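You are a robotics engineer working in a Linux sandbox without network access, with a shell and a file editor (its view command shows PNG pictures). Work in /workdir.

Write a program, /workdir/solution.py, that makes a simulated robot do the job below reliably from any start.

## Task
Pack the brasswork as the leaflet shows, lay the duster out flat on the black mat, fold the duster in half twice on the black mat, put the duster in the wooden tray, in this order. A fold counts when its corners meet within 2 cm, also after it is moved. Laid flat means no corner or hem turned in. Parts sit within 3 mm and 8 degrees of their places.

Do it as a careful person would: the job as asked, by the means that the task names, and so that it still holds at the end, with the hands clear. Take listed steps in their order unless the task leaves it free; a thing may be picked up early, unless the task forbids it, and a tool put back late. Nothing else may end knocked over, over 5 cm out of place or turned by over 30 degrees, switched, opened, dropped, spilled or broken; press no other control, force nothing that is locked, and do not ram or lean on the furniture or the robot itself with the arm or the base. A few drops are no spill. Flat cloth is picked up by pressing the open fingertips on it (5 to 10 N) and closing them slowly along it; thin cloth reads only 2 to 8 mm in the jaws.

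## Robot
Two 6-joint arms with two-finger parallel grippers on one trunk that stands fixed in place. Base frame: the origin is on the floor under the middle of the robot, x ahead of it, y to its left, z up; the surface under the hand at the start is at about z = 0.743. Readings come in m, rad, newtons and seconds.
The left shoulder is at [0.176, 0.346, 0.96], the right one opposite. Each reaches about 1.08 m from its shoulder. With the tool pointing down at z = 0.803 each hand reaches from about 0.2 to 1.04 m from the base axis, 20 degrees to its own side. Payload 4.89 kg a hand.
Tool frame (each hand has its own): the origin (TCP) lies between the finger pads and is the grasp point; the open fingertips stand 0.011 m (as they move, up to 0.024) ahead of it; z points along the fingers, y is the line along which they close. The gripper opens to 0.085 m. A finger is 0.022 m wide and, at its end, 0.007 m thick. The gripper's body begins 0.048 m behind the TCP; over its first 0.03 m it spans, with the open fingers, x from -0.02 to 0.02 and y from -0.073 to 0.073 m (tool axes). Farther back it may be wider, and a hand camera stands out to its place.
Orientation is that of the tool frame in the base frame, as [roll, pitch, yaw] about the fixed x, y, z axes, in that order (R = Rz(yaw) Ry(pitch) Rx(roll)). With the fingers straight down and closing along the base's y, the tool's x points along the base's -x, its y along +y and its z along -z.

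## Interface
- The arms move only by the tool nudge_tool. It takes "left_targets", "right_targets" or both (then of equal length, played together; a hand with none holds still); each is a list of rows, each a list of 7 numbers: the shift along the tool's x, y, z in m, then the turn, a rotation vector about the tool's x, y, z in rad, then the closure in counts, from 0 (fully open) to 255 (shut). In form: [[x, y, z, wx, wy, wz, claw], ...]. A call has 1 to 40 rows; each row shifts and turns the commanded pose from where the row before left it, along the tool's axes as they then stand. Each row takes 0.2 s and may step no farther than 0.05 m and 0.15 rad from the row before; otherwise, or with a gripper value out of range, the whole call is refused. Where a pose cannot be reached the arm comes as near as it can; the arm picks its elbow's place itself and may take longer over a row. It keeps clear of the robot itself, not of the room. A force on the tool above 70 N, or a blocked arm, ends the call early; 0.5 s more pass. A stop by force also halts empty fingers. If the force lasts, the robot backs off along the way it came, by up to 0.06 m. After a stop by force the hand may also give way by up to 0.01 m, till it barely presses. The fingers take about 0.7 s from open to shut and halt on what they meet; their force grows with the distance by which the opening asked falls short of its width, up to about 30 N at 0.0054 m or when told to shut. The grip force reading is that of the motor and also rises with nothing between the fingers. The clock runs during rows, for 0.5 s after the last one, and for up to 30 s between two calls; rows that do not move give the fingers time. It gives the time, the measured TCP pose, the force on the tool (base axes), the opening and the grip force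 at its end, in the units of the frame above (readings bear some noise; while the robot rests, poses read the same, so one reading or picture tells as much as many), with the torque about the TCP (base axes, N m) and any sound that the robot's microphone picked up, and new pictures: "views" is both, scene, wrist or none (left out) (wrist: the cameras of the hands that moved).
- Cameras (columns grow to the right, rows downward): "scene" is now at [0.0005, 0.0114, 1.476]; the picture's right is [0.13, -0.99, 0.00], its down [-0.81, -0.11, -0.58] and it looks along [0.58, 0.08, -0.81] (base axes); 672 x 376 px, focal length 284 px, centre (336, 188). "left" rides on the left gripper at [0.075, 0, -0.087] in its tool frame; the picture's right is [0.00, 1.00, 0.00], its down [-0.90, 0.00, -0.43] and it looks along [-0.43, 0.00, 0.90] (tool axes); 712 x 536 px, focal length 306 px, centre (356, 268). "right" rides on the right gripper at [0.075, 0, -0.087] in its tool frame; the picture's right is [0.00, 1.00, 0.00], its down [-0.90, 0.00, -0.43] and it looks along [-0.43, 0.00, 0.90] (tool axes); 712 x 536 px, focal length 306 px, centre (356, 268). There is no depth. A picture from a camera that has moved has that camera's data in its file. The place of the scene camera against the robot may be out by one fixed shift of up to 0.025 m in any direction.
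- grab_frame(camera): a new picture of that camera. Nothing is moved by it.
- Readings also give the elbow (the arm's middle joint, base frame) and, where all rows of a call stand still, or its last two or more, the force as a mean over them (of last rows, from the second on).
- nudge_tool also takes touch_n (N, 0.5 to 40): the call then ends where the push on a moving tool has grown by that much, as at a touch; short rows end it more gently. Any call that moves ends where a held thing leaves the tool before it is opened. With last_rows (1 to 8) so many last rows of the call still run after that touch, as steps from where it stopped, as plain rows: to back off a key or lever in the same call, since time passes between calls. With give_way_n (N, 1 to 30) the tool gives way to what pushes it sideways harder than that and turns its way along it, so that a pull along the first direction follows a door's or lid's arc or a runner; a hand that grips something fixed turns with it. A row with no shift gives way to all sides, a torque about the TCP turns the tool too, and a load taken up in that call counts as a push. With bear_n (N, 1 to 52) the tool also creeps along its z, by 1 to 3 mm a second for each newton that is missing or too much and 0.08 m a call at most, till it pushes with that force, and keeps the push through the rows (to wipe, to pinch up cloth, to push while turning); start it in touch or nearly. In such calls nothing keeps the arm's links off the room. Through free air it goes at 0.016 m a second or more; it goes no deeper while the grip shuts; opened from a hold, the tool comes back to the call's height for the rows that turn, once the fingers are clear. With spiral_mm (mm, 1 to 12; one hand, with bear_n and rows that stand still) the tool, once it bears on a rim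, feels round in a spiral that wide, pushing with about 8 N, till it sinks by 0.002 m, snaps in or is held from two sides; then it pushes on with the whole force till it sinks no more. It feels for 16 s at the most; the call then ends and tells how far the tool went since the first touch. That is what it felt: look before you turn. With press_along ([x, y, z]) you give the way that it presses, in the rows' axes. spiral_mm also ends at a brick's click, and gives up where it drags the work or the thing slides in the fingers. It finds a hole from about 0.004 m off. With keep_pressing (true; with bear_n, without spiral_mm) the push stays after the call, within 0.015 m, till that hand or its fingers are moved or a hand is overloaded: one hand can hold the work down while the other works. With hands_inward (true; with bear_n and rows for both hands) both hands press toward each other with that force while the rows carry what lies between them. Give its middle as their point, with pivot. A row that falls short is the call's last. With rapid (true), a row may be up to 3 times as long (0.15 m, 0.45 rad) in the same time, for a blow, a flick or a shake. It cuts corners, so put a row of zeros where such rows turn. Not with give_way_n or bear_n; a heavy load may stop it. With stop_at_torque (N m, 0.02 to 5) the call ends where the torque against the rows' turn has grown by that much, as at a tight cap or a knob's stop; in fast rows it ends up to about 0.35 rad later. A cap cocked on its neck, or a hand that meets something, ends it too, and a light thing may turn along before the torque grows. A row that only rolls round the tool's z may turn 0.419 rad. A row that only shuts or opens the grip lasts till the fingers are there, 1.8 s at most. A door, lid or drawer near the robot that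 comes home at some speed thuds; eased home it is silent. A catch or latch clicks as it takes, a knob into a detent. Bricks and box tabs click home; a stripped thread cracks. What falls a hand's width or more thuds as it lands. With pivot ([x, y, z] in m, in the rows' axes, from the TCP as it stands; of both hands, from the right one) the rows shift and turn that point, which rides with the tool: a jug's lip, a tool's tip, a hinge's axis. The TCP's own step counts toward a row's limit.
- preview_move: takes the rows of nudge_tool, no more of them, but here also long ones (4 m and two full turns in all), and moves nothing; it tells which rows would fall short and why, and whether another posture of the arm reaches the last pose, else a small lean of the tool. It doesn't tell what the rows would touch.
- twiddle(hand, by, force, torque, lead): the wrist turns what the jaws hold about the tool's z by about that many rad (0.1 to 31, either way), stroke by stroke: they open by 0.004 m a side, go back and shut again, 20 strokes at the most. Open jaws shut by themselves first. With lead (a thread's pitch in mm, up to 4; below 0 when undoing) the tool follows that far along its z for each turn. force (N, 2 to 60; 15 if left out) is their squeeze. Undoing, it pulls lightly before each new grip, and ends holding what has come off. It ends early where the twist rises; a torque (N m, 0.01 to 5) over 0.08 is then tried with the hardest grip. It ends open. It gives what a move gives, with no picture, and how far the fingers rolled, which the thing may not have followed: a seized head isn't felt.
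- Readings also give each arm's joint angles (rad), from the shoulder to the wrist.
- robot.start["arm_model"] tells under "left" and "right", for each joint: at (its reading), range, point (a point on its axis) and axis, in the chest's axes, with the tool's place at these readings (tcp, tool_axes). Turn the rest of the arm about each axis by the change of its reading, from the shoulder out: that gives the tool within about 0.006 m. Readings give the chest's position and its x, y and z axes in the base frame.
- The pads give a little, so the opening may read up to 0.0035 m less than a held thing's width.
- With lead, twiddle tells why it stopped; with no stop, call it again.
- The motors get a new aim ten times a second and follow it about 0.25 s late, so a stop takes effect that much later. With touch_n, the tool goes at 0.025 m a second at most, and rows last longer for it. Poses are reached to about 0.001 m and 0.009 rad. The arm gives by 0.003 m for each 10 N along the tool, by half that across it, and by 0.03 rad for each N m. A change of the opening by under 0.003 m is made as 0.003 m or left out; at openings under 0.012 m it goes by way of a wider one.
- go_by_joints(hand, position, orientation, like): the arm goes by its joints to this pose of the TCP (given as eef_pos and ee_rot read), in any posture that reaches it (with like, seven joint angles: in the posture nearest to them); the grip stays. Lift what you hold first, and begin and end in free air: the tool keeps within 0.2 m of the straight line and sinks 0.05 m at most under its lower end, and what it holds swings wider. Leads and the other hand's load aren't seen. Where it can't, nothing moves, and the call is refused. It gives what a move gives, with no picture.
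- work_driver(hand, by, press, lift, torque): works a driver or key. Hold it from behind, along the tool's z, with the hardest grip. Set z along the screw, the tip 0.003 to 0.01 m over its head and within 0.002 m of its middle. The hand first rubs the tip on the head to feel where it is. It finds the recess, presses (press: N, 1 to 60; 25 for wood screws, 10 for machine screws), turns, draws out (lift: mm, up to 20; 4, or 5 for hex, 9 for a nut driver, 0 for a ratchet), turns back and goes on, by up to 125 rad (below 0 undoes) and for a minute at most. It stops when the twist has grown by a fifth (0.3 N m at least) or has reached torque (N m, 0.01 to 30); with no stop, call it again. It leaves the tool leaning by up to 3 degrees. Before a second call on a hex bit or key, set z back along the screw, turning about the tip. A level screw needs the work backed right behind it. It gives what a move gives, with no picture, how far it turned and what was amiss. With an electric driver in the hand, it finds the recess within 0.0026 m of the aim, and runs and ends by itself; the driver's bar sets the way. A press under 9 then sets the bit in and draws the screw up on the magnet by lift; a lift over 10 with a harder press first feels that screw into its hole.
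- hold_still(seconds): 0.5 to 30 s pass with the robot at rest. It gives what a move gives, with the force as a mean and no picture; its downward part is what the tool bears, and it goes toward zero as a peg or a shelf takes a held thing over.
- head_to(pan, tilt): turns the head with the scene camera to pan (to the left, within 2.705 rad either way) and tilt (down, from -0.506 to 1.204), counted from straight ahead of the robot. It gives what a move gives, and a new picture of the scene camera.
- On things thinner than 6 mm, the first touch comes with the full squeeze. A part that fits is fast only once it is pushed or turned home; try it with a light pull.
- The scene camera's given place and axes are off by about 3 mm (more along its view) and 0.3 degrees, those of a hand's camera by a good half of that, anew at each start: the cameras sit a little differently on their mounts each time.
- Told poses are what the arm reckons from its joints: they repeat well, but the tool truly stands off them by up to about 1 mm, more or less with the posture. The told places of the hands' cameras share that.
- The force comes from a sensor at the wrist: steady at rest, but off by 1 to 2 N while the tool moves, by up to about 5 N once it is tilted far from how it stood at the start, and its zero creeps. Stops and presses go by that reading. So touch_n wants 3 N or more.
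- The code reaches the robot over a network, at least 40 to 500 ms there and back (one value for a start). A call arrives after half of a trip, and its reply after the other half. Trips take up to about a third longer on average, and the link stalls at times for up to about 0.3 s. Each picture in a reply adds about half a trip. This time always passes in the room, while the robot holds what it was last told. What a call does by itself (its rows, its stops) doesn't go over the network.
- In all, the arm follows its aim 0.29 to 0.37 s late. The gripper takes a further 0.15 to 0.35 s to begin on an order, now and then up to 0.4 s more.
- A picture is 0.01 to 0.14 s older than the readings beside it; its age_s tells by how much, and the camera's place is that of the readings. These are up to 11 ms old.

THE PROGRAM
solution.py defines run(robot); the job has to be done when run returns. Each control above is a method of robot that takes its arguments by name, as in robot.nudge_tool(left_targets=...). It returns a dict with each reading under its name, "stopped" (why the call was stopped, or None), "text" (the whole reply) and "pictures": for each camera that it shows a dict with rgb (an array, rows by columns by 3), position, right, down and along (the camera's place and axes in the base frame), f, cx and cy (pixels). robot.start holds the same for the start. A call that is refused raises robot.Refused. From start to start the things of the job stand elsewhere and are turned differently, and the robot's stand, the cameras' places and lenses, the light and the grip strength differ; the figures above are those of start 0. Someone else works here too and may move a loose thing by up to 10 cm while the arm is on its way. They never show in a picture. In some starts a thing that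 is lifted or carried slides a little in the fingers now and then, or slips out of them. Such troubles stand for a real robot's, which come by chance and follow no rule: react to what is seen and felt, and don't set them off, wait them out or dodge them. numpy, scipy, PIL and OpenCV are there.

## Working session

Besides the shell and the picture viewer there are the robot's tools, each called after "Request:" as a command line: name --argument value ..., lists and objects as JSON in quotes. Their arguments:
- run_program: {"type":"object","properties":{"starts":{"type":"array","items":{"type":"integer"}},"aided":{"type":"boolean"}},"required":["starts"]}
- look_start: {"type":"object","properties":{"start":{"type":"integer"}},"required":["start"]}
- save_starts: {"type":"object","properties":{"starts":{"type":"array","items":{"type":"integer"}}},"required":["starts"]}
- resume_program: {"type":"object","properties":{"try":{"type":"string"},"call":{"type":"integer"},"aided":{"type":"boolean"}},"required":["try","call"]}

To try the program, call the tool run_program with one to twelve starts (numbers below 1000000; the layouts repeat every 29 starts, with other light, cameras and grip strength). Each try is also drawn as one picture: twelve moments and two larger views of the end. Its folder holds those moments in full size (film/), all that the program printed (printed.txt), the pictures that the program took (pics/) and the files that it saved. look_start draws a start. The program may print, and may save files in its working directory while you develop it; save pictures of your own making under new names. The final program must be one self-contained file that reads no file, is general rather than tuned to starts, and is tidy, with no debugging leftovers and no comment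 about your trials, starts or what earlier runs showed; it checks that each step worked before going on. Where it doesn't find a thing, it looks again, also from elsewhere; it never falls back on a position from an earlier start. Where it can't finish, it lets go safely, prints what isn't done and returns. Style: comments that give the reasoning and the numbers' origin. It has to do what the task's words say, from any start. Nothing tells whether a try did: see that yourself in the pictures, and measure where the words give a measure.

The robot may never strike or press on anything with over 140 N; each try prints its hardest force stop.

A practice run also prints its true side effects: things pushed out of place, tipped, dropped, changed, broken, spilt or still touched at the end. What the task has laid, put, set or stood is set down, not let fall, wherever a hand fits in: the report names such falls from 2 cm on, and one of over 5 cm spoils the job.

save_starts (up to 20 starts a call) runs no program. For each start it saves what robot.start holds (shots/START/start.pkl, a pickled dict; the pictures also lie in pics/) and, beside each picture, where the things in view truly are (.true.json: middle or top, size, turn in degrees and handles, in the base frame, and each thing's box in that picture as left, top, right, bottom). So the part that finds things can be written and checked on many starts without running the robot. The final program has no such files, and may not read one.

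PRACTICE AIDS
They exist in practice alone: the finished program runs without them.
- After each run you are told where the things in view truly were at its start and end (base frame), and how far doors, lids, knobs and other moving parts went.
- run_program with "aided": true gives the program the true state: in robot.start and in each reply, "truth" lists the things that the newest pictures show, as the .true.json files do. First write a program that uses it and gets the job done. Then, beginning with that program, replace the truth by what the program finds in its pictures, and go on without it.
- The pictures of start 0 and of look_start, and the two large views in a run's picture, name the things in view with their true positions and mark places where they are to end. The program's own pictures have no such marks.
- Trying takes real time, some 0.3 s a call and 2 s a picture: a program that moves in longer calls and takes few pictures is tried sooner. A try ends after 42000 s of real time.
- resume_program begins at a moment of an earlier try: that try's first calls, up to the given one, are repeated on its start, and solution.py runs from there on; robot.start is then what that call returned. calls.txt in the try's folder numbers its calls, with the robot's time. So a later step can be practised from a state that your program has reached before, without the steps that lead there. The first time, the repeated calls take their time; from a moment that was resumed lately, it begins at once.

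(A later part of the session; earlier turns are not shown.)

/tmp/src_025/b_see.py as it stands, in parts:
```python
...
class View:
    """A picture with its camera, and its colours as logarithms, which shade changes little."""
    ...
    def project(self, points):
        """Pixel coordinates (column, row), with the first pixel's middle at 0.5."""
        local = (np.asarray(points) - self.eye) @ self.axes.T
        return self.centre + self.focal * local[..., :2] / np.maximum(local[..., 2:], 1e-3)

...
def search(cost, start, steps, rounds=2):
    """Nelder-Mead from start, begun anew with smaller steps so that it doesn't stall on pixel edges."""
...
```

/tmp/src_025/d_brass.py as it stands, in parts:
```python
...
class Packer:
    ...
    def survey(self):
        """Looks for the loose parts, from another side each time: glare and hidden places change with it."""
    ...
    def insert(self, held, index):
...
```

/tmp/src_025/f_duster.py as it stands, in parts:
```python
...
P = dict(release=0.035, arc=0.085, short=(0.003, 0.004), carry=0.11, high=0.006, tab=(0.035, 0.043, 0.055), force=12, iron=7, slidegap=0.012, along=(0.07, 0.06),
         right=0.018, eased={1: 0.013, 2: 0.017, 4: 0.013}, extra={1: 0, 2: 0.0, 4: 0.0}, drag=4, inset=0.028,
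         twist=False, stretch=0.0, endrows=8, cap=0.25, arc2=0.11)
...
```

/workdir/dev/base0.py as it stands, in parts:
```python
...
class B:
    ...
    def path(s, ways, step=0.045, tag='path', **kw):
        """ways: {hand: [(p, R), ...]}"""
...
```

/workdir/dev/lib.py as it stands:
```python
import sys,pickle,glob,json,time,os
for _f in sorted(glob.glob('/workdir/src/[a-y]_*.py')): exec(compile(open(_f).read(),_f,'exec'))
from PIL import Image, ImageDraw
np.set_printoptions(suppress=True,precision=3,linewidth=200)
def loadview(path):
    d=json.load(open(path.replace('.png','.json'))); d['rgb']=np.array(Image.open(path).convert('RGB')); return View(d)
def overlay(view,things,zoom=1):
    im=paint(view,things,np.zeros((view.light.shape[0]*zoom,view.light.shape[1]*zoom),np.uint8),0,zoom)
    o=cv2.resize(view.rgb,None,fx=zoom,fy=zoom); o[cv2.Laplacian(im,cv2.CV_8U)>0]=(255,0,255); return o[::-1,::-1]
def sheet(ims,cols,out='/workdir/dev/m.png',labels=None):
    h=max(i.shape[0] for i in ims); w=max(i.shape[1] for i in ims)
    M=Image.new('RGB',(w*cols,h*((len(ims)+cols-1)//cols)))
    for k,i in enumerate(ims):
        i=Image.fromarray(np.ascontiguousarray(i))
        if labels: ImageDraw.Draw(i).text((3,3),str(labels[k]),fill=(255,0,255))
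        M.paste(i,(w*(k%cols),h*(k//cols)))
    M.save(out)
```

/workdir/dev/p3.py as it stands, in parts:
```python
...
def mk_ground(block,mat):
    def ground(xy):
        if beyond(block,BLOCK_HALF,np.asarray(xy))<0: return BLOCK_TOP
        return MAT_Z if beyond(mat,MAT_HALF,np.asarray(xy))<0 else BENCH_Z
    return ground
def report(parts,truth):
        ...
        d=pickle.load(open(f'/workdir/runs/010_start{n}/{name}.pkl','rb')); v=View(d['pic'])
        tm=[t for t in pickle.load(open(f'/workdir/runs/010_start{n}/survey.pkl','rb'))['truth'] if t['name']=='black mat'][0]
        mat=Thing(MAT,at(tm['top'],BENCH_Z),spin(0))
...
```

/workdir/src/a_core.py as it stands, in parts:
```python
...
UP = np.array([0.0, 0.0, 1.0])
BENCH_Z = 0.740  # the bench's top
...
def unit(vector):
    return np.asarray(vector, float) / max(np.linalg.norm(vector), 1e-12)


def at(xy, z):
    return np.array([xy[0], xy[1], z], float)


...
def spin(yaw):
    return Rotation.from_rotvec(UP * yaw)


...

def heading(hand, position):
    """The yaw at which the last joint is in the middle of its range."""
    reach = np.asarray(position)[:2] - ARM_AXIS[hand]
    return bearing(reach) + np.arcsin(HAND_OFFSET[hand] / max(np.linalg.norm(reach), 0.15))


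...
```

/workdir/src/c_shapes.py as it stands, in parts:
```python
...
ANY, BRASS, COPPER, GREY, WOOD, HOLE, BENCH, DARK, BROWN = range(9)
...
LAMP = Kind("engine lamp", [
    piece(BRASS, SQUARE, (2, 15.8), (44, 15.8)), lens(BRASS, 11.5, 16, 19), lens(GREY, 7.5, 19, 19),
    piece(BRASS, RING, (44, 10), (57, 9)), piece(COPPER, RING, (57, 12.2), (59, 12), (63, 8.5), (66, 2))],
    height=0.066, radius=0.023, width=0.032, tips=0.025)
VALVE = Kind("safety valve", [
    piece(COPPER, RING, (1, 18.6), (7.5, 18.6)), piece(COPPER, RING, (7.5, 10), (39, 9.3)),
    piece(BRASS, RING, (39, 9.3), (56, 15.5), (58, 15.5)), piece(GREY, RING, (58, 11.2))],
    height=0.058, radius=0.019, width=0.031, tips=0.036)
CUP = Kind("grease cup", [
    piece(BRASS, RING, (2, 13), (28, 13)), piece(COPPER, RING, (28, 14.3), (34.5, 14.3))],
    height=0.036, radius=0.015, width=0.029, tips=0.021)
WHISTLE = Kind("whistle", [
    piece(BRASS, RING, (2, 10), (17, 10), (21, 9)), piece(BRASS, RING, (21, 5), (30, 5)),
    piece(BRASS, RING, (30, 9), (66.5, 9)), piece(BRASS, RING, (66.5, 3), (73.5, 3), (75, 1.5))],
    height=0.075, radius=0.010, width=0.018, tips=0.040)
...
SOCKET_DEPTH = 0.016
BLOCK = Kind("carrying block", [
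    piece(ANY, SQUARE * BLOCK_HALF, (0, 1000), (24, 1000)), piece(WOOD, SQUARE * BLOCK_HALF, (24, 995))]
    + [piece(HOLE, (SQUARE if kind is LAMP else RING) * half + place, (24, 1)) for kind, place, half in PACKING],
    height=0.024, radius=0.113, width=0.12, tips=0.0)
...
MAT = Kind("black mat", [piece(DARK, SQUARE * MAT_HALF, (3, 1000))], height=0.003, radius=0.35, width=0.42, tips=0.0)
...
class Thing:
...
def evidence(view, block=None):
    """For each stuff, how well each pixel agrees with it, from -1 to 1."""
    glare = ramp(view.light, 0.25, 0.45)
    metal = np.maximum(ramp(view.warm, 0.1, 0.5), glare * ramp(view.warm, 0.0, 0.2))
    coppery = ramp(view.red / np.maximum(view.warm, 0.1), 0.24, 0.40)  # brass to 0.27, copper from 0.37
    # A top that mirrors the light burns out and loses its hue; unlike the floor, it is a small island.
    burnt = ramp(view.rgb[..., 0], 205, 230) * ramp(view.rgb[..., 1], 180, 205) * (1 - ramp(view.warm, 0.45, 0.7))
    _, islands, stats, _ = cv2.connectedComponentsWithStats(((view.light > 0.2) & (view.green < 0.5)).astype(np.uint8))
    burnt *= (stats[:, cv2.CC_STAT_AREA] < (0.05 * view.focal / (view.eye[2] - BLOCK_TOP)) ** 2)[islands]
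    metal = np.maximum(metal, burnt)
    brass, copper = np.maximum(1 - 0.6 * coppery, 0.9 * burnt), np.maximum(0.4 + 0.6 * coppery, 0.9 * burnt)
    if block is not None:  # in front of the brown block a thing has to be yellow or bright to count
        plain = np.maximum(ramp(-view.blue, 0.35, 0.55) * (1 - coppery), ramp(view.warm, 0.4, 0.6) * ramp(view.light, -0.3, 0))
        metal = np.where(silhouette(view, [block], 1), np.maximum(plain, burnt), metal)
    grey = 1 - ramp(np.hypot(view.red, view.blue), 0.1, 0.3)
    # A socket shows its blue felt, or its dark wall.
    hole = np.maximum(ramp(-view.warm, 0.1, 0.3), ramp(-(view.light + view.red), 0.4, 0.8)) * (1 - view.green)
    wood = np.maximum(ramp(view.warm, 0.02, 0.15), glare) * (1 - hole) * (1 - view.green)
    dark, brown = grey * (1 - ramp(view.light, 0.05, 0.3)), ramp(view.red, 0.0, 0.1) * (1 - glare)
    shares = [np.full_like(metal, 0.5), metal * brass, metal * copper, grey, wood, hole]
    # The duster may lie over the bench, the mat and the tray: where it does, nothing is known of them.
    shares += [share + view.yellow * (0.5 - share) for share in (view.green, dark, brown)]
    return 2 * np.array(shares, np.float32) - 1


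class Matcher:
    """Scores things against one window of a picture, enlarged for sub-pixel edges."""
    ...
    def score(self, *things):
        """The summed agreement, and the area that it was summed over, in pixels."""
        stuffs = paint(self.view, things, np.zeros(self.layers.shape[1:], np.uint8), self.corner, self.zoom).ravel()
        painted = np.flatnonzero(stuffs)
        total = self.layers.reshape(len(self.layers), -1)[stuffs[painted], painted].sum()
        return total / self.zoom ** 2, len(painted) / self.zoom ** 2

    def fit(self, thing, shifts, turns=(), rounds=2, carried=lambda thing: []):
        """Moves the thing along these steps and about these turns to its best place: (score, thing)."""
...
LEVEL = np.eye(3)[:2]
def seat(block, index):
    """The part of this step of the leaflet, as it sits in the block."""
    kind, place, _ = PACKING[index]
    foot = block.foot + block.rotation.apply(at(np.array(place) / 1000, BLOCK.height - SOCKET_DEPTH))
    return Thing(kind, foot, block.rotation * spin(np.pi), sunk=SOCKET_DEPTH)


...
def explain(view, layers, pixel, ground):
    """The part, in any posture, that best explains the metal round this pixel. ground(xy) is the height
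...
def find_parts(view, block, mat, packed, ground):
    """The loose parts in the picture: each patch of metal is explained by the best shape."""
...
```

View /workdir/dev/m.png

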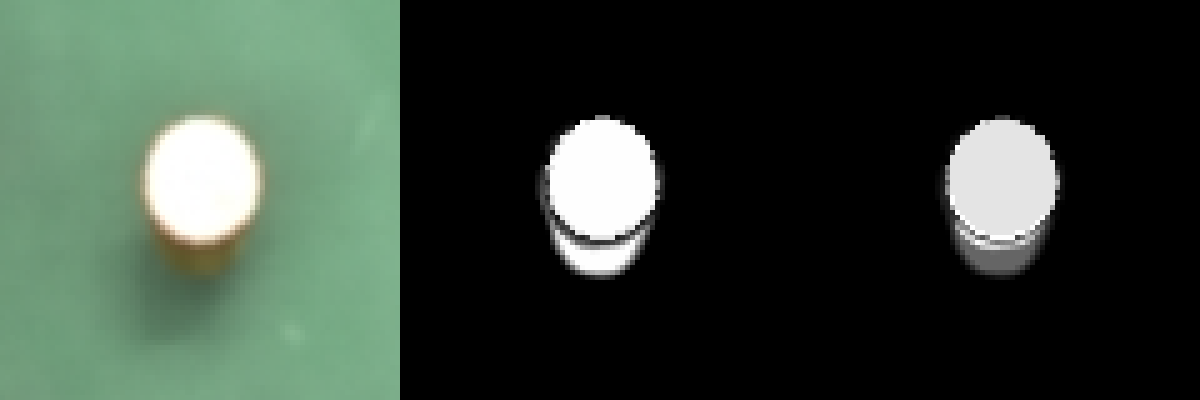

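```bash
cd /workdir; python - <<'E'
s=open('src/c_shapes.py').read()
s=s.replace("    brass, copper = np.maximum(1 - 0.6 * coppery, 0.9 * burnt), np.maximum(0.4 + 0.6 * coppery, 0.9 * burnt)\n","    brass, copper = 1 - 0.6 * coppery * (1 - burnt), 1 - 0.6 * (1 - coppery) * (1 - burnt)\n")
if not s.endswith('\n'): s+='\n'
open('src/c_shapes.py','w').write(s)
E
cat > dev/p4.py <<'E'
import sys; sys.path.insert(0,'/workdir/dev')
from p3 import *
for n in map(int,sys.argv[1:]):
    sv=pickle.load(open(f'/workdir/runs/010_start{n}/survey.pkl','rb'))['truth']
    tm=[t for t in sv if t['name']=='black mat'][0]; tb=[t for t in sv if t['name']=='carrying block'][0]
    mat=Thing(MAT,at(tm['top'],BENCH_Z),spin(0)); block=Thing(BLOCK,at(tb['centre'],BENCH_Z),spin(np.radians(tb['yaw']+90)))
    out=[]
    for k in range(6):
        try: d=pickle.load(open(f'/workdir/runs/010_start{n}/part{k}.pkl','rb'))
        except FileNotFoundError: continue
        v=View(d['pic']); names=[x.name for x in (LAMP,VALVE,CUP,WHISTLE)]
        t=min([t for t in d['truth'] if t['name'] in names],key=lambda t:np.linalg.norm(np.array(t['centre'][:2])-d['tcp'][:2]))
        t0=time.time(); p=explain(v,evidence(v,block),v.project(np.array(t['centre'])+[0.003,-0.002,0]),mk_ground(block,mat))
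        out.append(report([p],[t])[4:]+' %.1fs'%(time.time()-t0))
    print(n,' | '.join(out),flush=True)
E
(python dev/p4.py 30 31 32 33 34 35 > /tmp/o1 2>&1 &  python dev/p4.py 36 37 38 39 40 41 > /tmp/o2 2>&1; wait); cat /tmp/o1 /tmp/o2; python dev/p3.py survey2 41; ls runs/011_start31/pics | tail -12; ls runs/012_start*/pics | grep -c png
```

```text
30 l 2 m0.86 y0 2.4s | v 1 m0.86 1.6s | l 1 m0.88 y0 2.1s | c 1 m0.84 1.6s | w 1 m0.89 1.6s | c 1 m0.86 1.7s
31 l 1 m0.86 y1 1.6s | v 0 m0.89 1.5s | l 2 m0.91 y-0 1.9s | c 1 m0.88 1.7s | w 1 m0.91 1.1s | c 1 m0.90 1.5s
32 l 1 m0.89 y-0 1.9s | v 1 m0.86 1.6s | l 2 m0.82 y-0 2.0s | c 1 m0.87 1.4s | w 0 m0.96 1.5s | c 1 m0.90 1.5s
33 l 3 m0.91 y-0 1.4s | v 2 m0.84 1.1s | l 3 m0.87 y0 1.5s | c 3 m0.89 1.0s | w 2 m0.90 1.4s | c 2 m0.88 1.6s
34 l 2 m0.89 y-0 1.9s | v 1 m0.92 1.6s | l 3 m0.90 y0 2.0s | c 1 m0.88 1.1s | w 1 m0.93 1.2s | c 1 m0.89 1.6s
35 l 4 m0.90 y-0 1.9s | v 2 m0.88 1.7s | l 1 m0.88 y0 2.0s | c 3 m0.85 1.6s | w 3 m0.92 1.5s | c 2 m0.82 1.6s
36 l 1 m0.86 y0 1.9s | v 2 m0.90 1.5s | l 3 m0.90 y0 2.0s | c 2 m0.90 1.5s | w 2 m0.90 1.5s | c 3 m0.88 1.7s
37 l 1 m0.91 y-0 2.1s | v 1 m0.90 1.6s | l 2 m0.92 y1 2.2s | c 1 m0.93 1.5s | w 1 m0.95 1.6s | c 1 m0.90 1.4s
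38 l 2 m0.88 y1 1.6s | v 1 m0.88 1.7s | l 0 m0.88 y1 2.0s | c 1 m0.90 1.5s | w 0 m0.92 1.5s | c 1 m0.91 1.5s
39 l 1 m0.87 y-0 1.6s | v 3 m0.88 1.8s | l 2 m0.86 y1 2.0s | c 2 m0.87 1.4s | w 2 m0.93 1.5s | c 1 m0.85 1.5s
40 l 1 m0.92 y1 1.4s | v 0 m0.89 1.2s | l 2 m0.86 y-1 1.2s | c 1 m0.87 1.3s | w 0 m0.90 1.1s | c 1 m0.88 1.0s
41 l 1 m0.93 y1 1.4s | v 1 m0.85 1.5s | l 3 m0.84 y0 1.9s | c 1 m0.87 1.5s | w 1 m0.91 1.5s | c 1 m0.87 1.3s
41 survey2 7.1s 6/6 l 3 m0.85 y0 | l 1 m0.80 y-3 | v 2 m0.76 | c 2 m0.84 | c 2 m0.77 | w 1 m0.93
205_left.json
205_left.png
207_left.json
207_left.png
209_left.json
209_left.png
211_left.json
211_left.png
214_left.json
214_left.png
216_left.json
216_left.png
28
```

```bash
cd /workdir; grep -n -E "CALIB|left the tool" runs/011_start31/log.txt runs/011_start38/log.txt runs/012_start*/log.txt | cut -c1-260; cat > /tmp/v.py <<'E'
import sys; sys.path.insert(0,'/workdir/dev')
from p3 import *
ims=[]
for n,k,filled in ((31,120,[0,2,3,4,5]),(31,122,[0,2,3,4,5]),(38,116,[0,1,2,4,5]),(38,134,[0,1,2,4,5])):
    v=loadview(f'/workdir/runs/011_start{n}/pics/{k:03d}_left.png')
    sv=pickle.load(open(f'/workdir/runs/010_start{n}/survey.pkl','rb'))['truth']
    tm=[t for t in sv if t['name']=='black mat'][0]; tb=[t for t in sv if t['name']=='carrying block'][0]
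    mat=Thing(MAT,at(tm['top'],BENCH_Z),spin(0)); block=Thing(BLOCK,at(tb['centre'],BENCH_Z),spin(np.radians(tb['yaw']+90)))
    L=evidence(v,block)
    sc=[Matcher(v,L,seat(block,i),0.01,2).score(seat(block,i)) for i in range(6)]
    print([round(a/b,2) for a,b in sc])
    packed=[seat(block,i) for i in range(6) if sc[i][0]/sc[i][1]>0]
    parts=find_parts(v,block,mat,packed,mk_ground(block,mat))
    print(n,k,[(p.kind.name,p.posture,p.middle,p.axis,round(p.match,2)) for p in parts])
    ims.append(overlay(v,parts+packed,2)[400:,200:1200])
sheet(ims,2)
E
python /tmp/v.py
```

```text
runs/011_start31/log.txt:13:CALIBRATE None (array([-0.0004,  0.0006, -0.0006]), 'carrying block [0.6199 0.3952 0.74  ] yaw 0.000 m 0.00 (err mm [-0.1  0.2  0. ] tilt 0 yaw -90.0)')
runs/011_start31/log.txt:27:  #17 nudge_tool  L[4] [0.4331 0.4409 0.8719] F[0.0, 0.6, -0.3] gap 0.0212 t=33.3 STOP: stopped in row 4 (left hand): the held thing left the tool; the commanded pose is now the measured one
runs/011_start38/log.txt:13:CALIBRATE None (array([-0.0008, -0.    ,  0.0017]), 'carrying block [0.5196 0.4946 0.74  ] yaw -0.002 m 0.00 (err mm [-0.4 -0.4  0. ] tilt 0 yaw -90.0)')
[np.float32(-0.98), np.float32(0.4), np.float32(0.14), np.float32(0.62), np.float32(0.73), np.float32(0.6)]
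31 120 []
[np.float32(-0.99), np.float32(0.29), np.float32(0.23), np.float32(0.72), np.float32(0.56), np.float32(0.61)]
31 122 []
[np.float32(0.14), np.float32(0.35), np.float32(-0.13), np.float32(0.25), np.float32(-1.0), np.float32(-0.99)]
38 116 [('grease cup', 1, array([0.316, 0.479, 0.758]), array([0., 0., 1.]), np.float32(0.77)), ('whistle', 1, array([0.328, 0.422, 0.777]), array([0., 0., 1.]), np.float32(0.8))]
[np.float32(0.18), np.float32(0.38), np.float32(0.13), np.float32(0.41), np.float32(-1.0), np.float32(-1.0)]
38 134 []
```

View /workdir/dev/m.png

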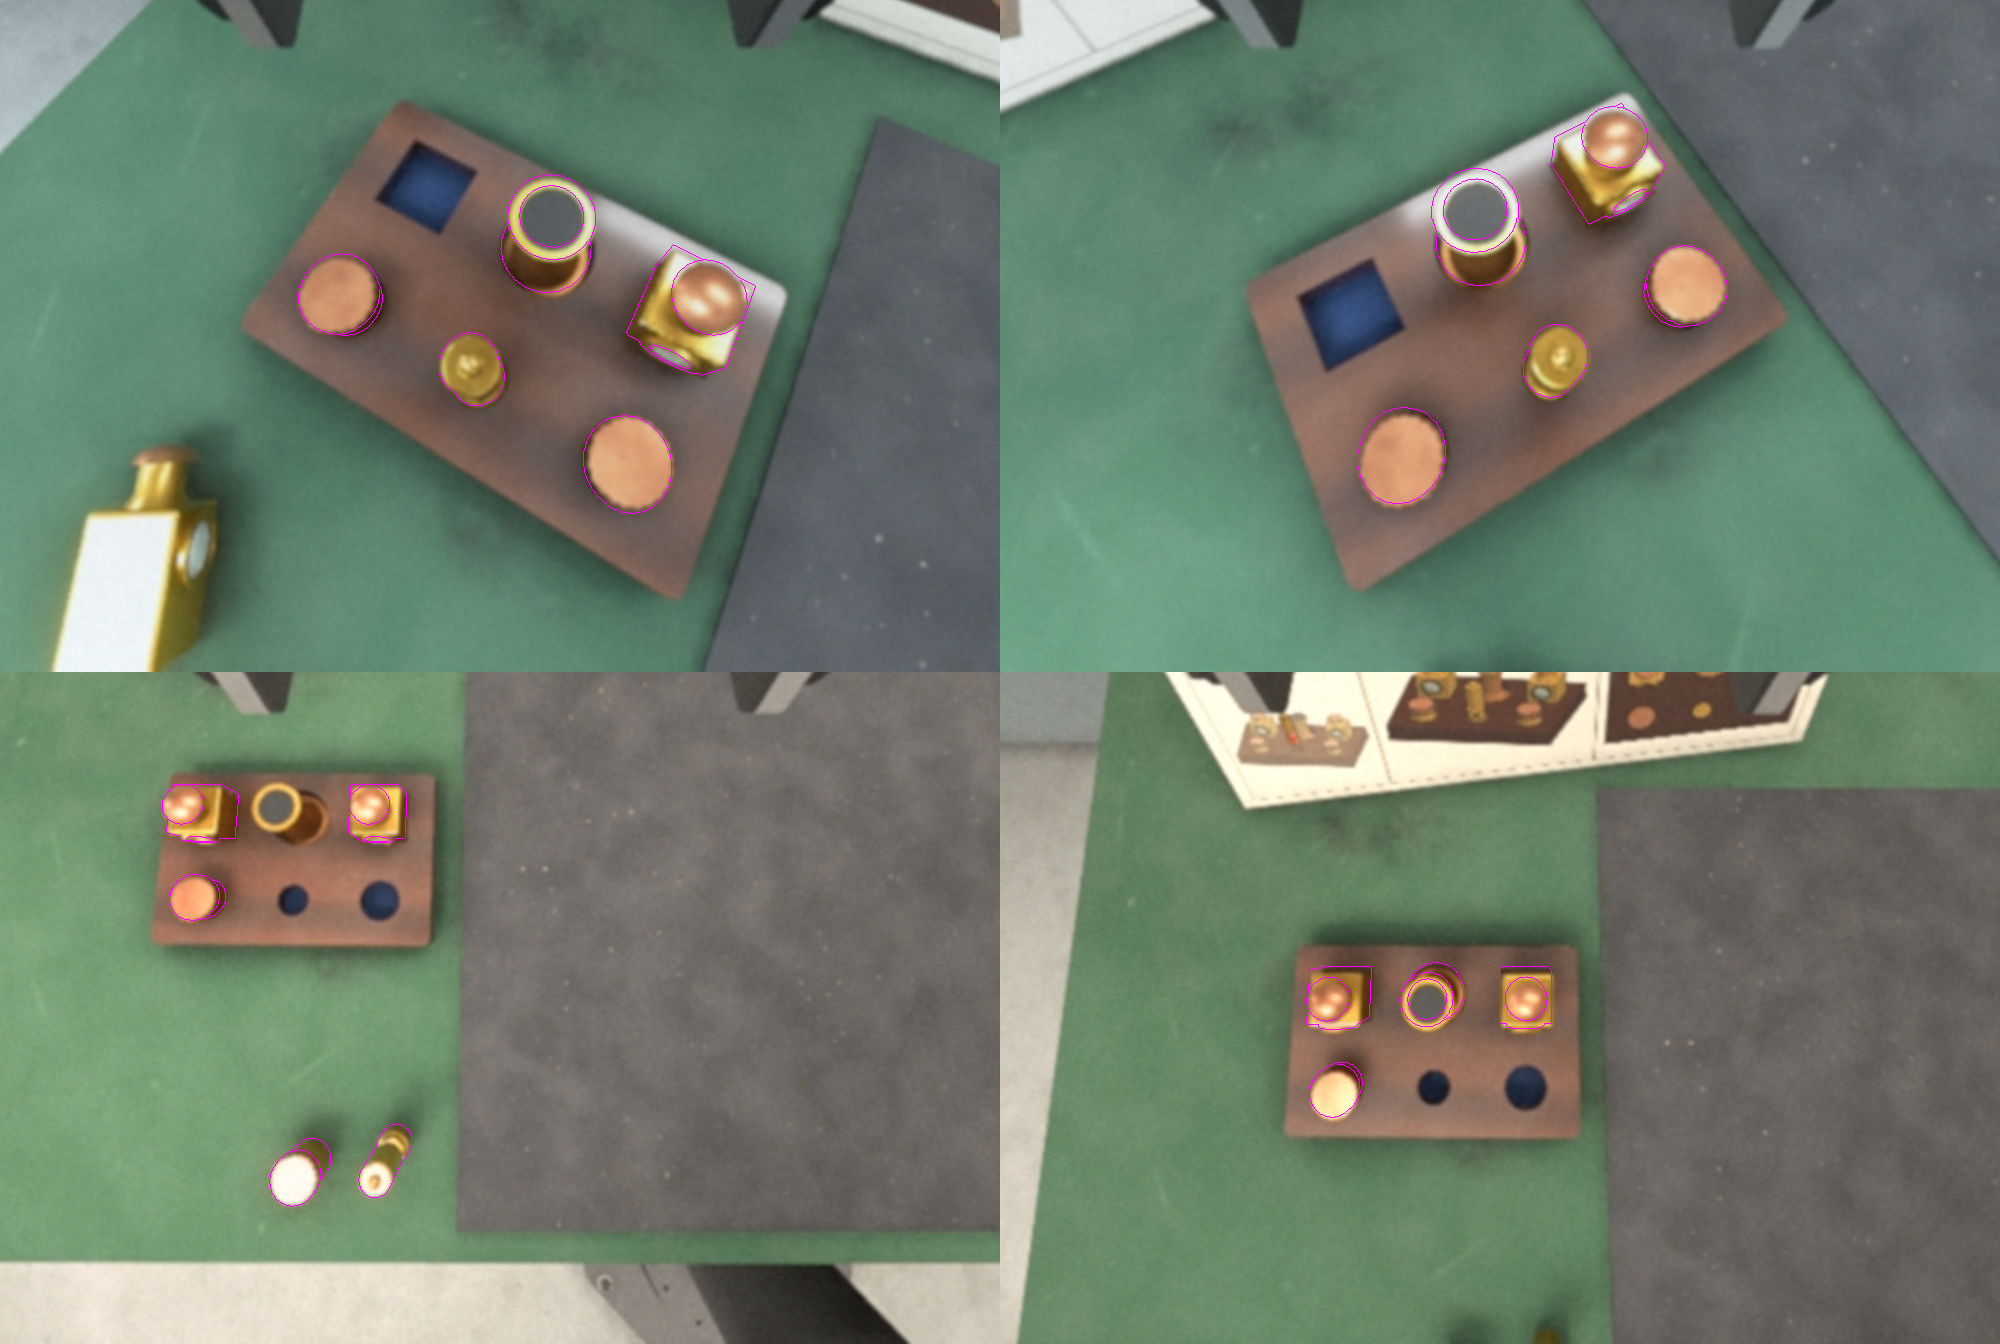

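```bash
cd /workdir; grep -n -B3 -A12 "grease cup" runs/011_start38/log.txt | grep -E "#|INSERT|HELD" | sed -n 8,40p | cut -c1-200; cat > /tmp/v.py <<'E'
import sys; sys.path.insert(0,'/workdir/dev')
from p3 import *
import re
for D in sorted(glob.glob('/workdir/runs/02[345]_start*')):
    log=open(D+'/log.txt').read()
    m=re.search(r'FIND_BLOCK carrying block \[(.*?)\] yaw (\S+)',log)
    b=Thing(BLOCK,np.array(m.group(1).split(),float),spin(float(m.group(2))))
    fs=sorted(f for f in glob.glob(D+'/pics/*_left.png'))[2:5]
    sums=[];seen=[];ms=[]
    for f in fs:
        v=loadview(f); L=evidence(v)
        steps=np.vstack([LEVEL,unit(b.middle-v.eye)])
        r=Matcher(v,L,b,0.012,2).fit(b,0.002*steps,[0.01*UP])[1]
        y=v.axes[0]; z=-0.43*v.axes[1]+0.903*v.axes[2]; R=np.c_[np.cross(y,z),y,z]
        sums.append(np.c_[np.eye(3)[:,:2],-R]); seen.append(r.foot-BENCH_Z*UP); ms.append(r.match)
    a=np.linalg.lstsq(np.vstack(sums),np.hstack(seen),rcond=None)[0]
    mis=np.abs(np.vstack(sums)@a-np.hstack(seen)).max()
    print(D[14:],'misfit %.2f'%(mis*1000),np.round(ms,2),'pos err',(a[:2]-np.round(a[:2]*200)/200)*1000,'cam',a[2:]*1000,flush=True)
E
python /tmp/v.py
```

```text
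24-  #16 nudge_tool  L[1] [0.4181 0.6602 0.7883] F[0.1, -0.8, 1.3] gap 0.0320 t=35.7
27-  #17 nudge_tool  L[2] [0.4181 0.6602 0.8347] F[-0.1, -0.7, -0.8] gap 0.0320 t=37.0
28-  #18 nudge_tool  L[27] [0.5473 0.5538 0.8336] F[-0.7, -0.7, 0.7] gap 0.0320 t=43.2
29-  #19 grab_frame {'camera': 'left'}
85-INSERT np.True_ [([0.547, 0.495, 0.777], 81.0, 0)]
86-  #61 nudge_tool  L[10] [0.316  0.4777 0.85  ] F[-0.6, -0.7, 0.3] gap 0.0444 t=121.7
87-  #62 grab_frame {'camera': 'left'}
89-  #63 nudge_tool  L[1] [0.3185 0.4781 0.8075] F[-0.1, 0.1, 1.7] gap 0.0444 t=123.4
90-  #64 nudge_tool {'touch_n': 8} L[4] [0.3179 0.4774 0.7994] F[0.1, -0.7, 0.8] gap 0.0444 t=124.7 NOTE: left hand out of reach, approached as far as the arm can: row 2 (row 2: the arm would meet the
91-  #65 nudge_tool  L[2] [0.3179 0.4774 0.7994] F[0.2, -0.6, 0.7] gap 0.0392 t=126.3
92-  #66 nudge_tool  L[3] [0.3176 0.4775 0.8654] F[-0.2, -0.5, 1.2] gap 0.0392 t=127.7
94-  #67 nudge_tool  L[10] [0.4597 0.4943 1.0899] F[-0.4, -0.6, 2.4] gap 0.0853 t=130.5
95-  #68 grab_frame {'camera': 'left'}
98-  #69 nudge_tool  L[12] [0.3162 0.4782 0.8505] F[-0.3, -0.4, 1.0] gap 0.0432 t=134.8
99-  #70 grab_frame {'camera': 'left'}
101-  #71 nudge_tool  L[1] [0.3188 0.477  0.8085] F[0.0, 0.3, 1.8] gap 0.0432 t=136.4
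102-  #72 nudge_tool {'touch_n': 8} L[4] [0.3181 0.4772 0.7988] F[-0.1, -0.5, 1.1] gap 0.0432 t=137.8 NOTE: left hand out of reach, approached as far as the arm can: row 2 (row 2: the arm would meet t
103-  #73 nudge_tool  L[2] [0.3183 0.4772 0.7989] F[-0.8, 0.0, 1.0] gap 0.0392 t=139.2
104-  #74 nudge_tool  L[3] [0.3181 0.4771 0.8644] F[-0.3, 0.0, 1.2] gap 0.0392 t=140.6
106-  #75 nudge_tool  L[10] [0.5897 0.6148 1.0895] F[-1.2, -0.4, 1.4] gap 0.0853 t=143.4
107-  #76 grab_frame {'camera': 'left'}
110-  #77 nudge_tool  L[10] [0.4249 0.4951 0.8501] F[-0.7, 0.0, 0.9] gap 0.0428 t=148.7
111-  #78 grab_frame {'camera': 'left'}
113-  #79 nudge_tool  L[1] [0.4263 0.4954 0.8086] F[-0.4, 0.0, 1.0] gap 0.0428 t=150.4
114-  #80 nudge_tool {'touch_n': 8} L[4] [0.4272 0.4954 0.7845] F[-1.0, -0.2, 1.4] gap 0.0428 t=152.4
115-  #81 nudge_tool  L[3] [0.4272 0.4954 0.7846] F[-0.6, -0.4, 1.3] gap 0.0288 t=154.3
116-  #82 nudge_tool  L[1] [0.4272 0.4954 0.7846] F[-0.7, -0.4, 1.3] gap 0.0288 t=155.7
119-  #83 nudge_tool  L[3] [0.4272 0.4953 0.8482] F[-0.8, 0.4, 0.0] gap 0.0288 t=157.2
120-  #84 nudge_tool  L[6] [0.4903 0.5546 0.83  ] F[-0.6, -0.9, 0.1] gap 0.0288 t=159.2
121-  #85 grab_frame {'camera': 'left'}
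122:HELD_LOOK grease cup [0.4967 0.5547 0.7738] yaw 3.141 m 0.38 up [ 0.1392 -0.0002  0.9903] (err mm [ 10.2  -0.4 -11.3] tilt 0 yaw 85.0) 
124-  #86 nudge_tool  L[4] [0.4903 0.5546 0.812 ] F[-0.1, 0.4, -0.3] gap 0.0288 t=161.5
125-  #87 nudge_tool  L[2] [0.4904 0.5546 0.812 ] F[-0.4, -0.2, -0.3] gap 0.0288 t=162.7
023_start70 misfit 0.35 [0.96 0.93 0.96] pos err [ 0.337 -0.263] cam [ 0.975 -0.42  -2.806]
023_start71 misfit 0.12 [0.97 0.95 0.97] pos err [-0.969  0.153] cam [ 2.139  1.216 -2.504]
023_start72 misfit 0.18 [0.97 0.93 0.96] pos err [-0.654 -0.161] cam [1.376 0.224 1.694]
023_start73 misfit 0.28 [0.96 0.94 0.96] pos err [0.064 0.22 ] cam [ 0.55  -0.742 -3.193]
023_start74 misfit 0.32 [0.96 0.95 0.97] pos err [0.541 1.009] cam [ 0.787 -1.168 -0.009]
023_start75 misfit 0.27 [0.97 0.96 0.97] pos err [0.271 0.402] cam [ 0.039 -1.755  1.128]
023_start76 misfit 0.33 [0.96 0.95 0.96] pos err [-0.364  0.31 ] cam [-0.84   1.525  0.651]
023_start77 misfit 0.35 [0.96 0.94 0.96] pos err [-0.004 -0.159] cam [-0.806  1.064  1.333]
023_start78 misfit 0.34 [0.96 0.96 0.97] pos err [-0.066 -0.326] cam [-1.472 -0.426  1.47 ]
023_start79 misfit 13.47 [0.9  0.76 0.92] pos err [-0.778  0.323] cam [-1.789 -1.967 11.067]
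023_start80 misfit 0.57 [0.96 0.95 0.96] pos err [-0.281  0.705] cam [ 0.462 -0.098  1.73 ]
023_start81 misfit 0.33 [0.97 0.96 0.97] pos err [-0.636  0.311] cam [0.567 0.695 1.188]
024_start108 misfit 0.40 [0.97 0.96 0.97] pos err [-0.356 -0.01 ] cam [ 1.104 -0.989  0.12 ]
024_start110 misfit 0.54 [0.97 0.96 0.97] pos err [ 0.118 -0.758] cam [ 2.04  -0.418 -0.235]
024_start111 misfit 0.41 [0.97 0.96 0.97] pos err [-0.562  0.455] cam [ 0.431 -1.793 -3.319]
024_start113 misfit 0.28 [0.97 0.96 0.97] pos err [-0.387 -0.641] cam [-0.727  2.578 -1.39 ]
024_start78 misfit 0.45 [0.96 0.96 0.97] pos err [-0.019 -0.284] cam [-1.478 -0.427  1.331]
024_start87 misfit 0.29 [0.97 0.94 0.97] pos err [-0.356 -0.225] cam [-1.067 -0.497  1.306]
024_start88 misfit 0.16 [0.97 0.96 0.98] pos err [-0.116  0.163] cam [ 1.009  0.498 -0.198]
024_start89 misfit 0.36 [0.96 0.95 0.96] pos err [ 0.704 -0.306] cam [-1.46  -0.201 -0.322]
024_start90 misfit 0.39 [0.97 0.95 0.97] pos err [0.717 0.554] cam [ 0.01  -1.084  0.268]
024_start93 misfit 0.29 [0.97 0.96 0.97] pos err [-0.401 -0.204] cam [-1.21  -1.598 -0.866]
024_start94 misfit 0.10 [0.96 0.95 0.96] pos err [-1.064  0.569] cam [-0.472  1.255 -0.911]
024_start96 misfit 0.30 [0.96 0.96 0.96] pos err [-1.135  0.039] cam [-0.364 -0.285 -0.561]
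025_start116 misfit 0.32 [0.97 0.96 0.97] pos err [ 0.237 -0.478] cam [-0.273 -0.999  0.367]
025_start117 misfit 0.54 [0.96 0.94 0.96] pos err [ 0.863 -0.062] cam [ 0.6   -0.378 -1.752]
025_start118 misfit 0.29 [0.96 0.94 0.96] pos err [-0.199 -0.34 ] cam [0.642 0.051 0.895]
025_start120 misfit 0.37 [0.95 0.93 0.96] pos err [-0.606  0.447] cam [ 1.351 -0.899  0.761]
025_start121 misfit 0.15 [0.97 0.97 0.97] pos err [-0.811 -0.208] cam [0.073 0.689 2.616]
025_start124 misfit 0.78 [0.95 0.93 0.95] pos err [-0.646 -0.372] cam [-0.286 -0.414 -2.352]
025_start126 misfit 0.56 [0.97 0.95 0.96] pos err [-0.783  0.183] cam [ 1.27   2.618 -1.113]
025_start127 misfit 0.33 [0.97 0.96 0.97] pos err [0.196 0.155] cam [ 1.109 -0.709 -0.438]
025_start128 misfit 0.47 [0.96 0.95 0.96] pos err [-0.54  -0.721] cam [ 0.952  0.83  -5.722]
025_start129 misfit 0.38 [0.96 0.94 0.96] pos err [-0.559  1.173] cam [1.392 1.005 0.66 ]
025_start130 misfit 0.20 [0.98 0.97 0.98] pos err [-0.13  -0.158] cam [ 2.274 -0.988 -2.656]
025_start137 misfit 0.46 [0.97 0.96 0.97] pos err [ 0.133 -0.042] cam [-2.493  0.384 -0.458]
```

```bash
cd /workdir; cat > /tmp/v.py <<'E'
import sys; sys.path.insert(0,'/workdir/dev')
from p3 import *
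import re
D='/workdir/runs/023_start79'
log=open(D+'/log.txt').read()
m=re.search(r'FIND_BLOCK carrying block \[(.*?)\] yaw (\S+)',log); print(m.group(0))
b=Thing(BLOCK,np.array(m.group(1).split(),float),spin(float(m.group(2))))
v=loadview(D+'/pics/008_left.png'); L=evidence(v)
steps=np.vstack([LEVEL,unit(b.middle-v.eye)])
r=Matcher(v,L,b,0.012,2).fit(b,0.002*steps,[0.01*UP])[1]; print(r.foot)
g=lambda k:np.repeat(((L[k]+1)*127).astype(np.uint8)[::-1,::-1,None],3,2)
sheet([overlay(v,[r]),g(WOOD),g(HOLE),g(BENCH)],2)
print(v.rgb[::40,356], v.green[::40,356])
E
python /tmp/v.py
```

```text
FIND_BLOCK carrying block [0.5686 0.4483 0.74  ] yaw -0.007
[0.565 0.448 0.765]
[[137 147 106]
 [124 130  94]
 [188 110  83]
 [ 38  41  54]
 [187  96  66]
 [ 70  78 109]
 [ 64  41  50]
 [138 150 107]
 [129 139 100]
 [133 140  99]
 [123 130  92]
 [255 255 228]
 [120  78  64]
 [ 65  49  41]] [0. 0. 0. 0. 0. 0. 0. 0. 0. 0. 0. 0. 0. 0.]
```

View /workdir/dev/m.png

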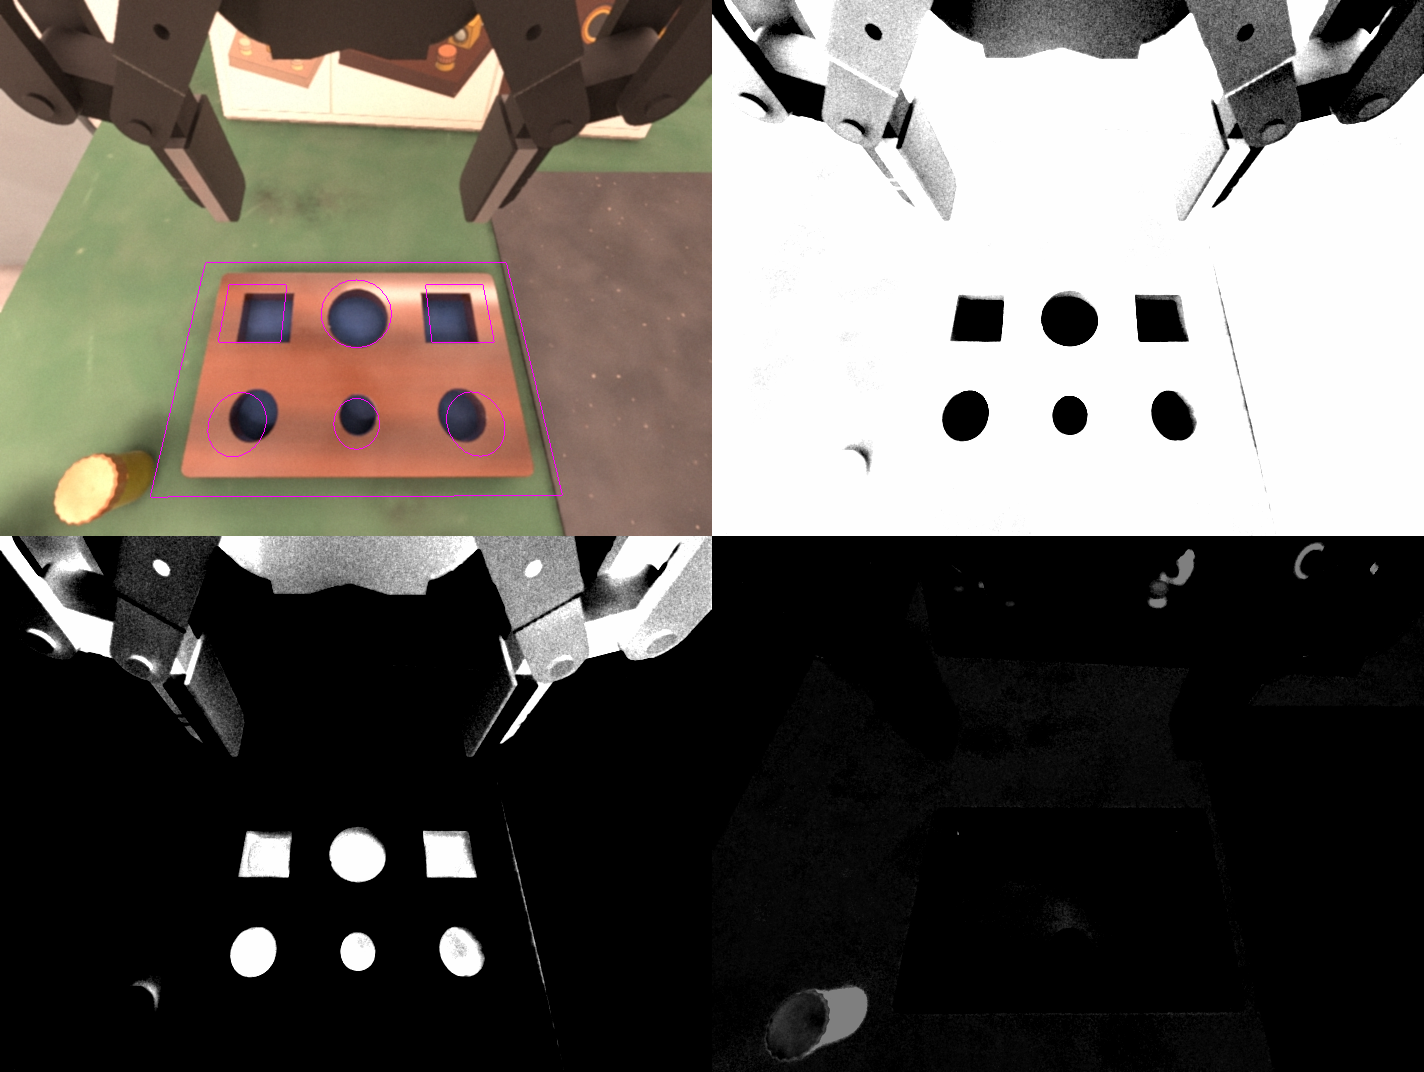

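```bash
cd /workdir; cat > /tmp/v.py <<'E'
import sys; sys.path.insert(0,'/workdir/dev')
from p3 import *
import re
out=[]
for D in sorted(glob.glob('/workdir/runs/02[1-5]_start*')):
    log=open(D+'/log.txt').read()
    m=re.search(r'LOCATE black mat \[(.*?)\]',log)
    if not m:
        m=re.search(r'FIND_BLOCK carrying block \[(.*?)\]',log); c=np.array(m.group(1).split(),float)[:2]-[0.035,0.395]
    else: c=np.array(m.group(1).split(),float)[:2]
    for f in sorted(glob.glob(D+'/pics/*_left.png')+glob.glob(D+'/pics/*_right.png'))[::2]:
        d=json.load(open(f.replace('.png','.json'))); rgb=cv2.imread(f)[::4,::4,::-1]
        ax=np.array([d['right'],d['down'],d['along']]); px=np.moveaxis(np.indices(rgb.shape[:2])[::-1],0,-1)*4+.5
        rays=np.dstack([(px-[d['cx'],d['cy']])/d['f'],np.ones(rgb.shape[:2])])@ax; e=np.array(d['position']); P=(e+rays*((0.74-e[2])/np.minimum(rays[...,2:],-1e-3)))[...,:2]-c
        l=np.log(rgb.astype(float)+8); r=l[...,0]-l[...,1]; b=l[...,2]-l[...,1]
        up=np.zeros(r.shape,bool); up[:78]=True
        mat=(np.abs(P)<[.2,.27]).all(-1)&up&(b>-0.6); bench=(P[...,0]>-.22)&(P[...,0]<.22)&(P[...,1]>.5)&(P[...,1]<.65)&up
        bench|=(P[...,0]>.22)&(P[...,0]<.48)&(np.abs(P[...,1]+.2)<.25)&up&(b>-0.7)
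        o=[np.nan]*4
        if bench.sum()>300: o[:2]=np.median(r[bench]),np.median(b[bench])
        if mat.sum()>300: o[2:]=np.median(r[mat]),np.median(b[mat])
        out.append(o)
A=np.array(out); np.save('/tmp/casts.npy',A)
im=np.full((700,700,3),255,np.uint8)
f=lambda r,b:(int(350+r*500),int(350-b*500))
for k in np.arange(-.7,.71,.1): cv2.line(im,f(k,-1),f(k,1),(220,)*3 if abs(k)>.01 else (0,0,0)); cv2.line(im,f(-1,k),f(1,k),(220,)*3 if abs(k)>.01 else (0,0,0))
for a in A:
    if a[0]==a[0]: cv2.circle(im,f(*a[:2]),2,(0,160,0),-1)
    if a[2]==a[2]: cv2.circle(im,f(*a[2:]),2,(60,60,60),-1)
sheet([im],1); print(len(A), np.nanmedian(A[:,:2]-A[:,2:],0), np.nanstd(A[:,:2]-A[:,2:],0))
E
python /tmp/v.py
```

```text
Traceback (most recent call last):
  File "/tmp/v.py", line 9, in <module>
    m=re.search(r'FIND_BLOCK carrying block \[(.*?)\]',log); c=np.array(m.group(1).split(),float)[:2]-[0.035,0.395]
                                                                        ^^^^^^^
AttributeError: 'NoneType' object has no attribute 'group'
```

View /workdir/dev/m.png

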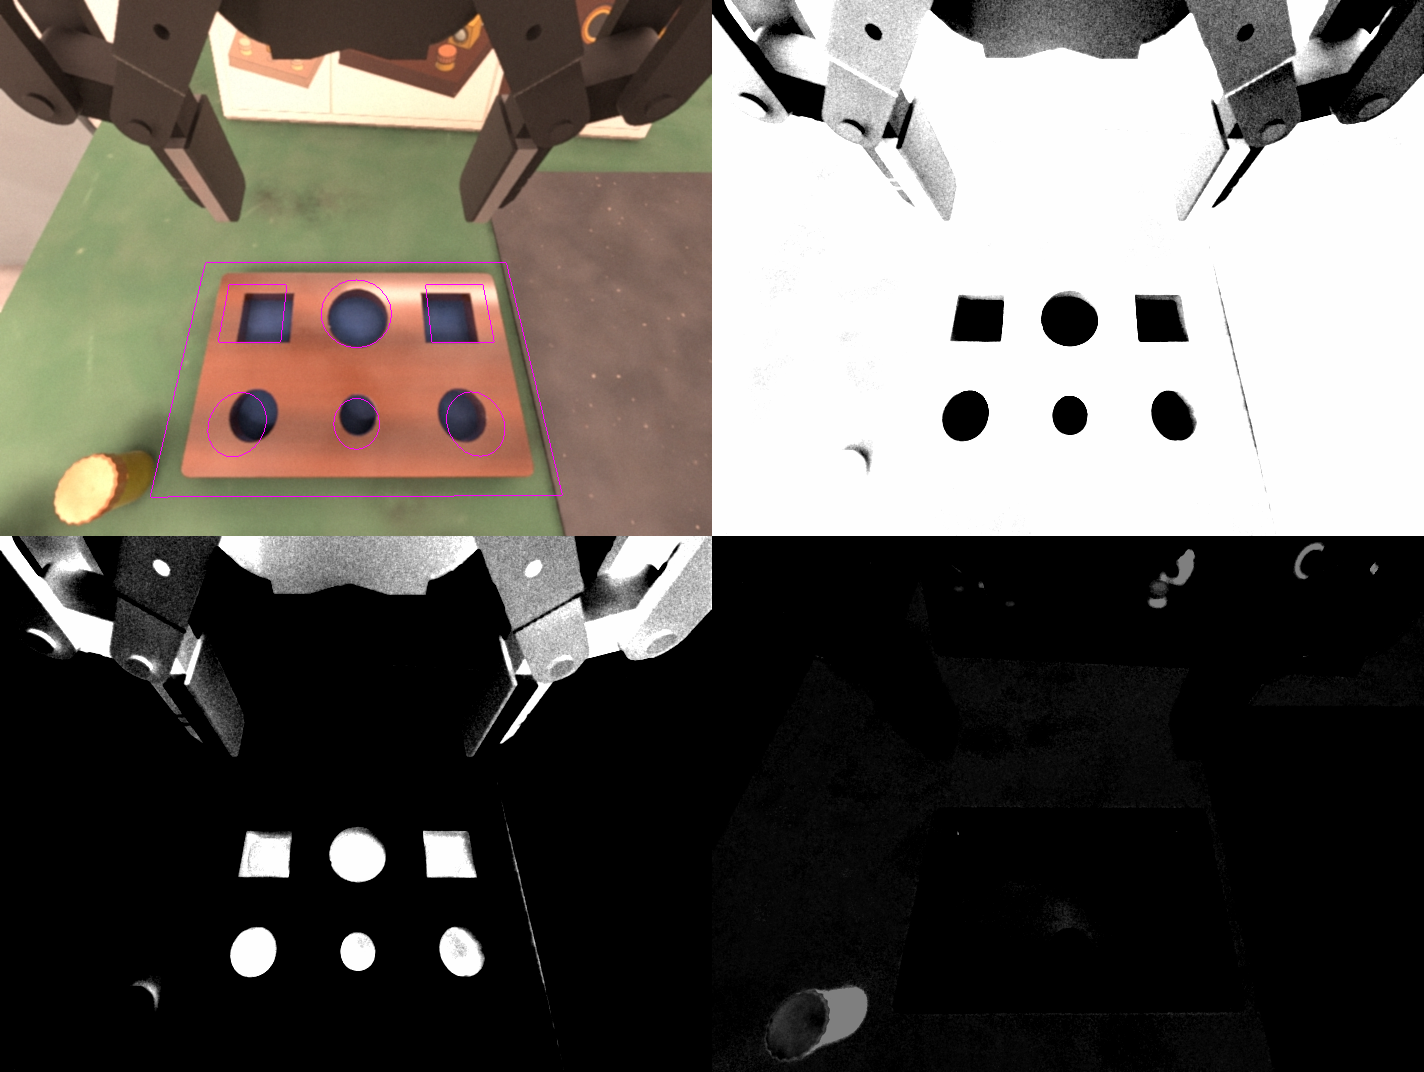

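```bash
cd /workdir; sed -i "s/        m=re.search(r'FIND_BLOCK carrying block \\\\\[(.\*?)\\\\\]',log); c=np.array.*/        continue/" /tmp/v.py; sed -n 7,10p /tmp/v.py; python /tmp/v.py
```

```text
    m=re.search(r'LOCATE black mat \[(.*?)\]',log)
    if not m:
        continue
    else: c=np.array(m.group(1).split(),float)[:2]
1154 [-0.29  -0.221] [0.007 0.004]
```

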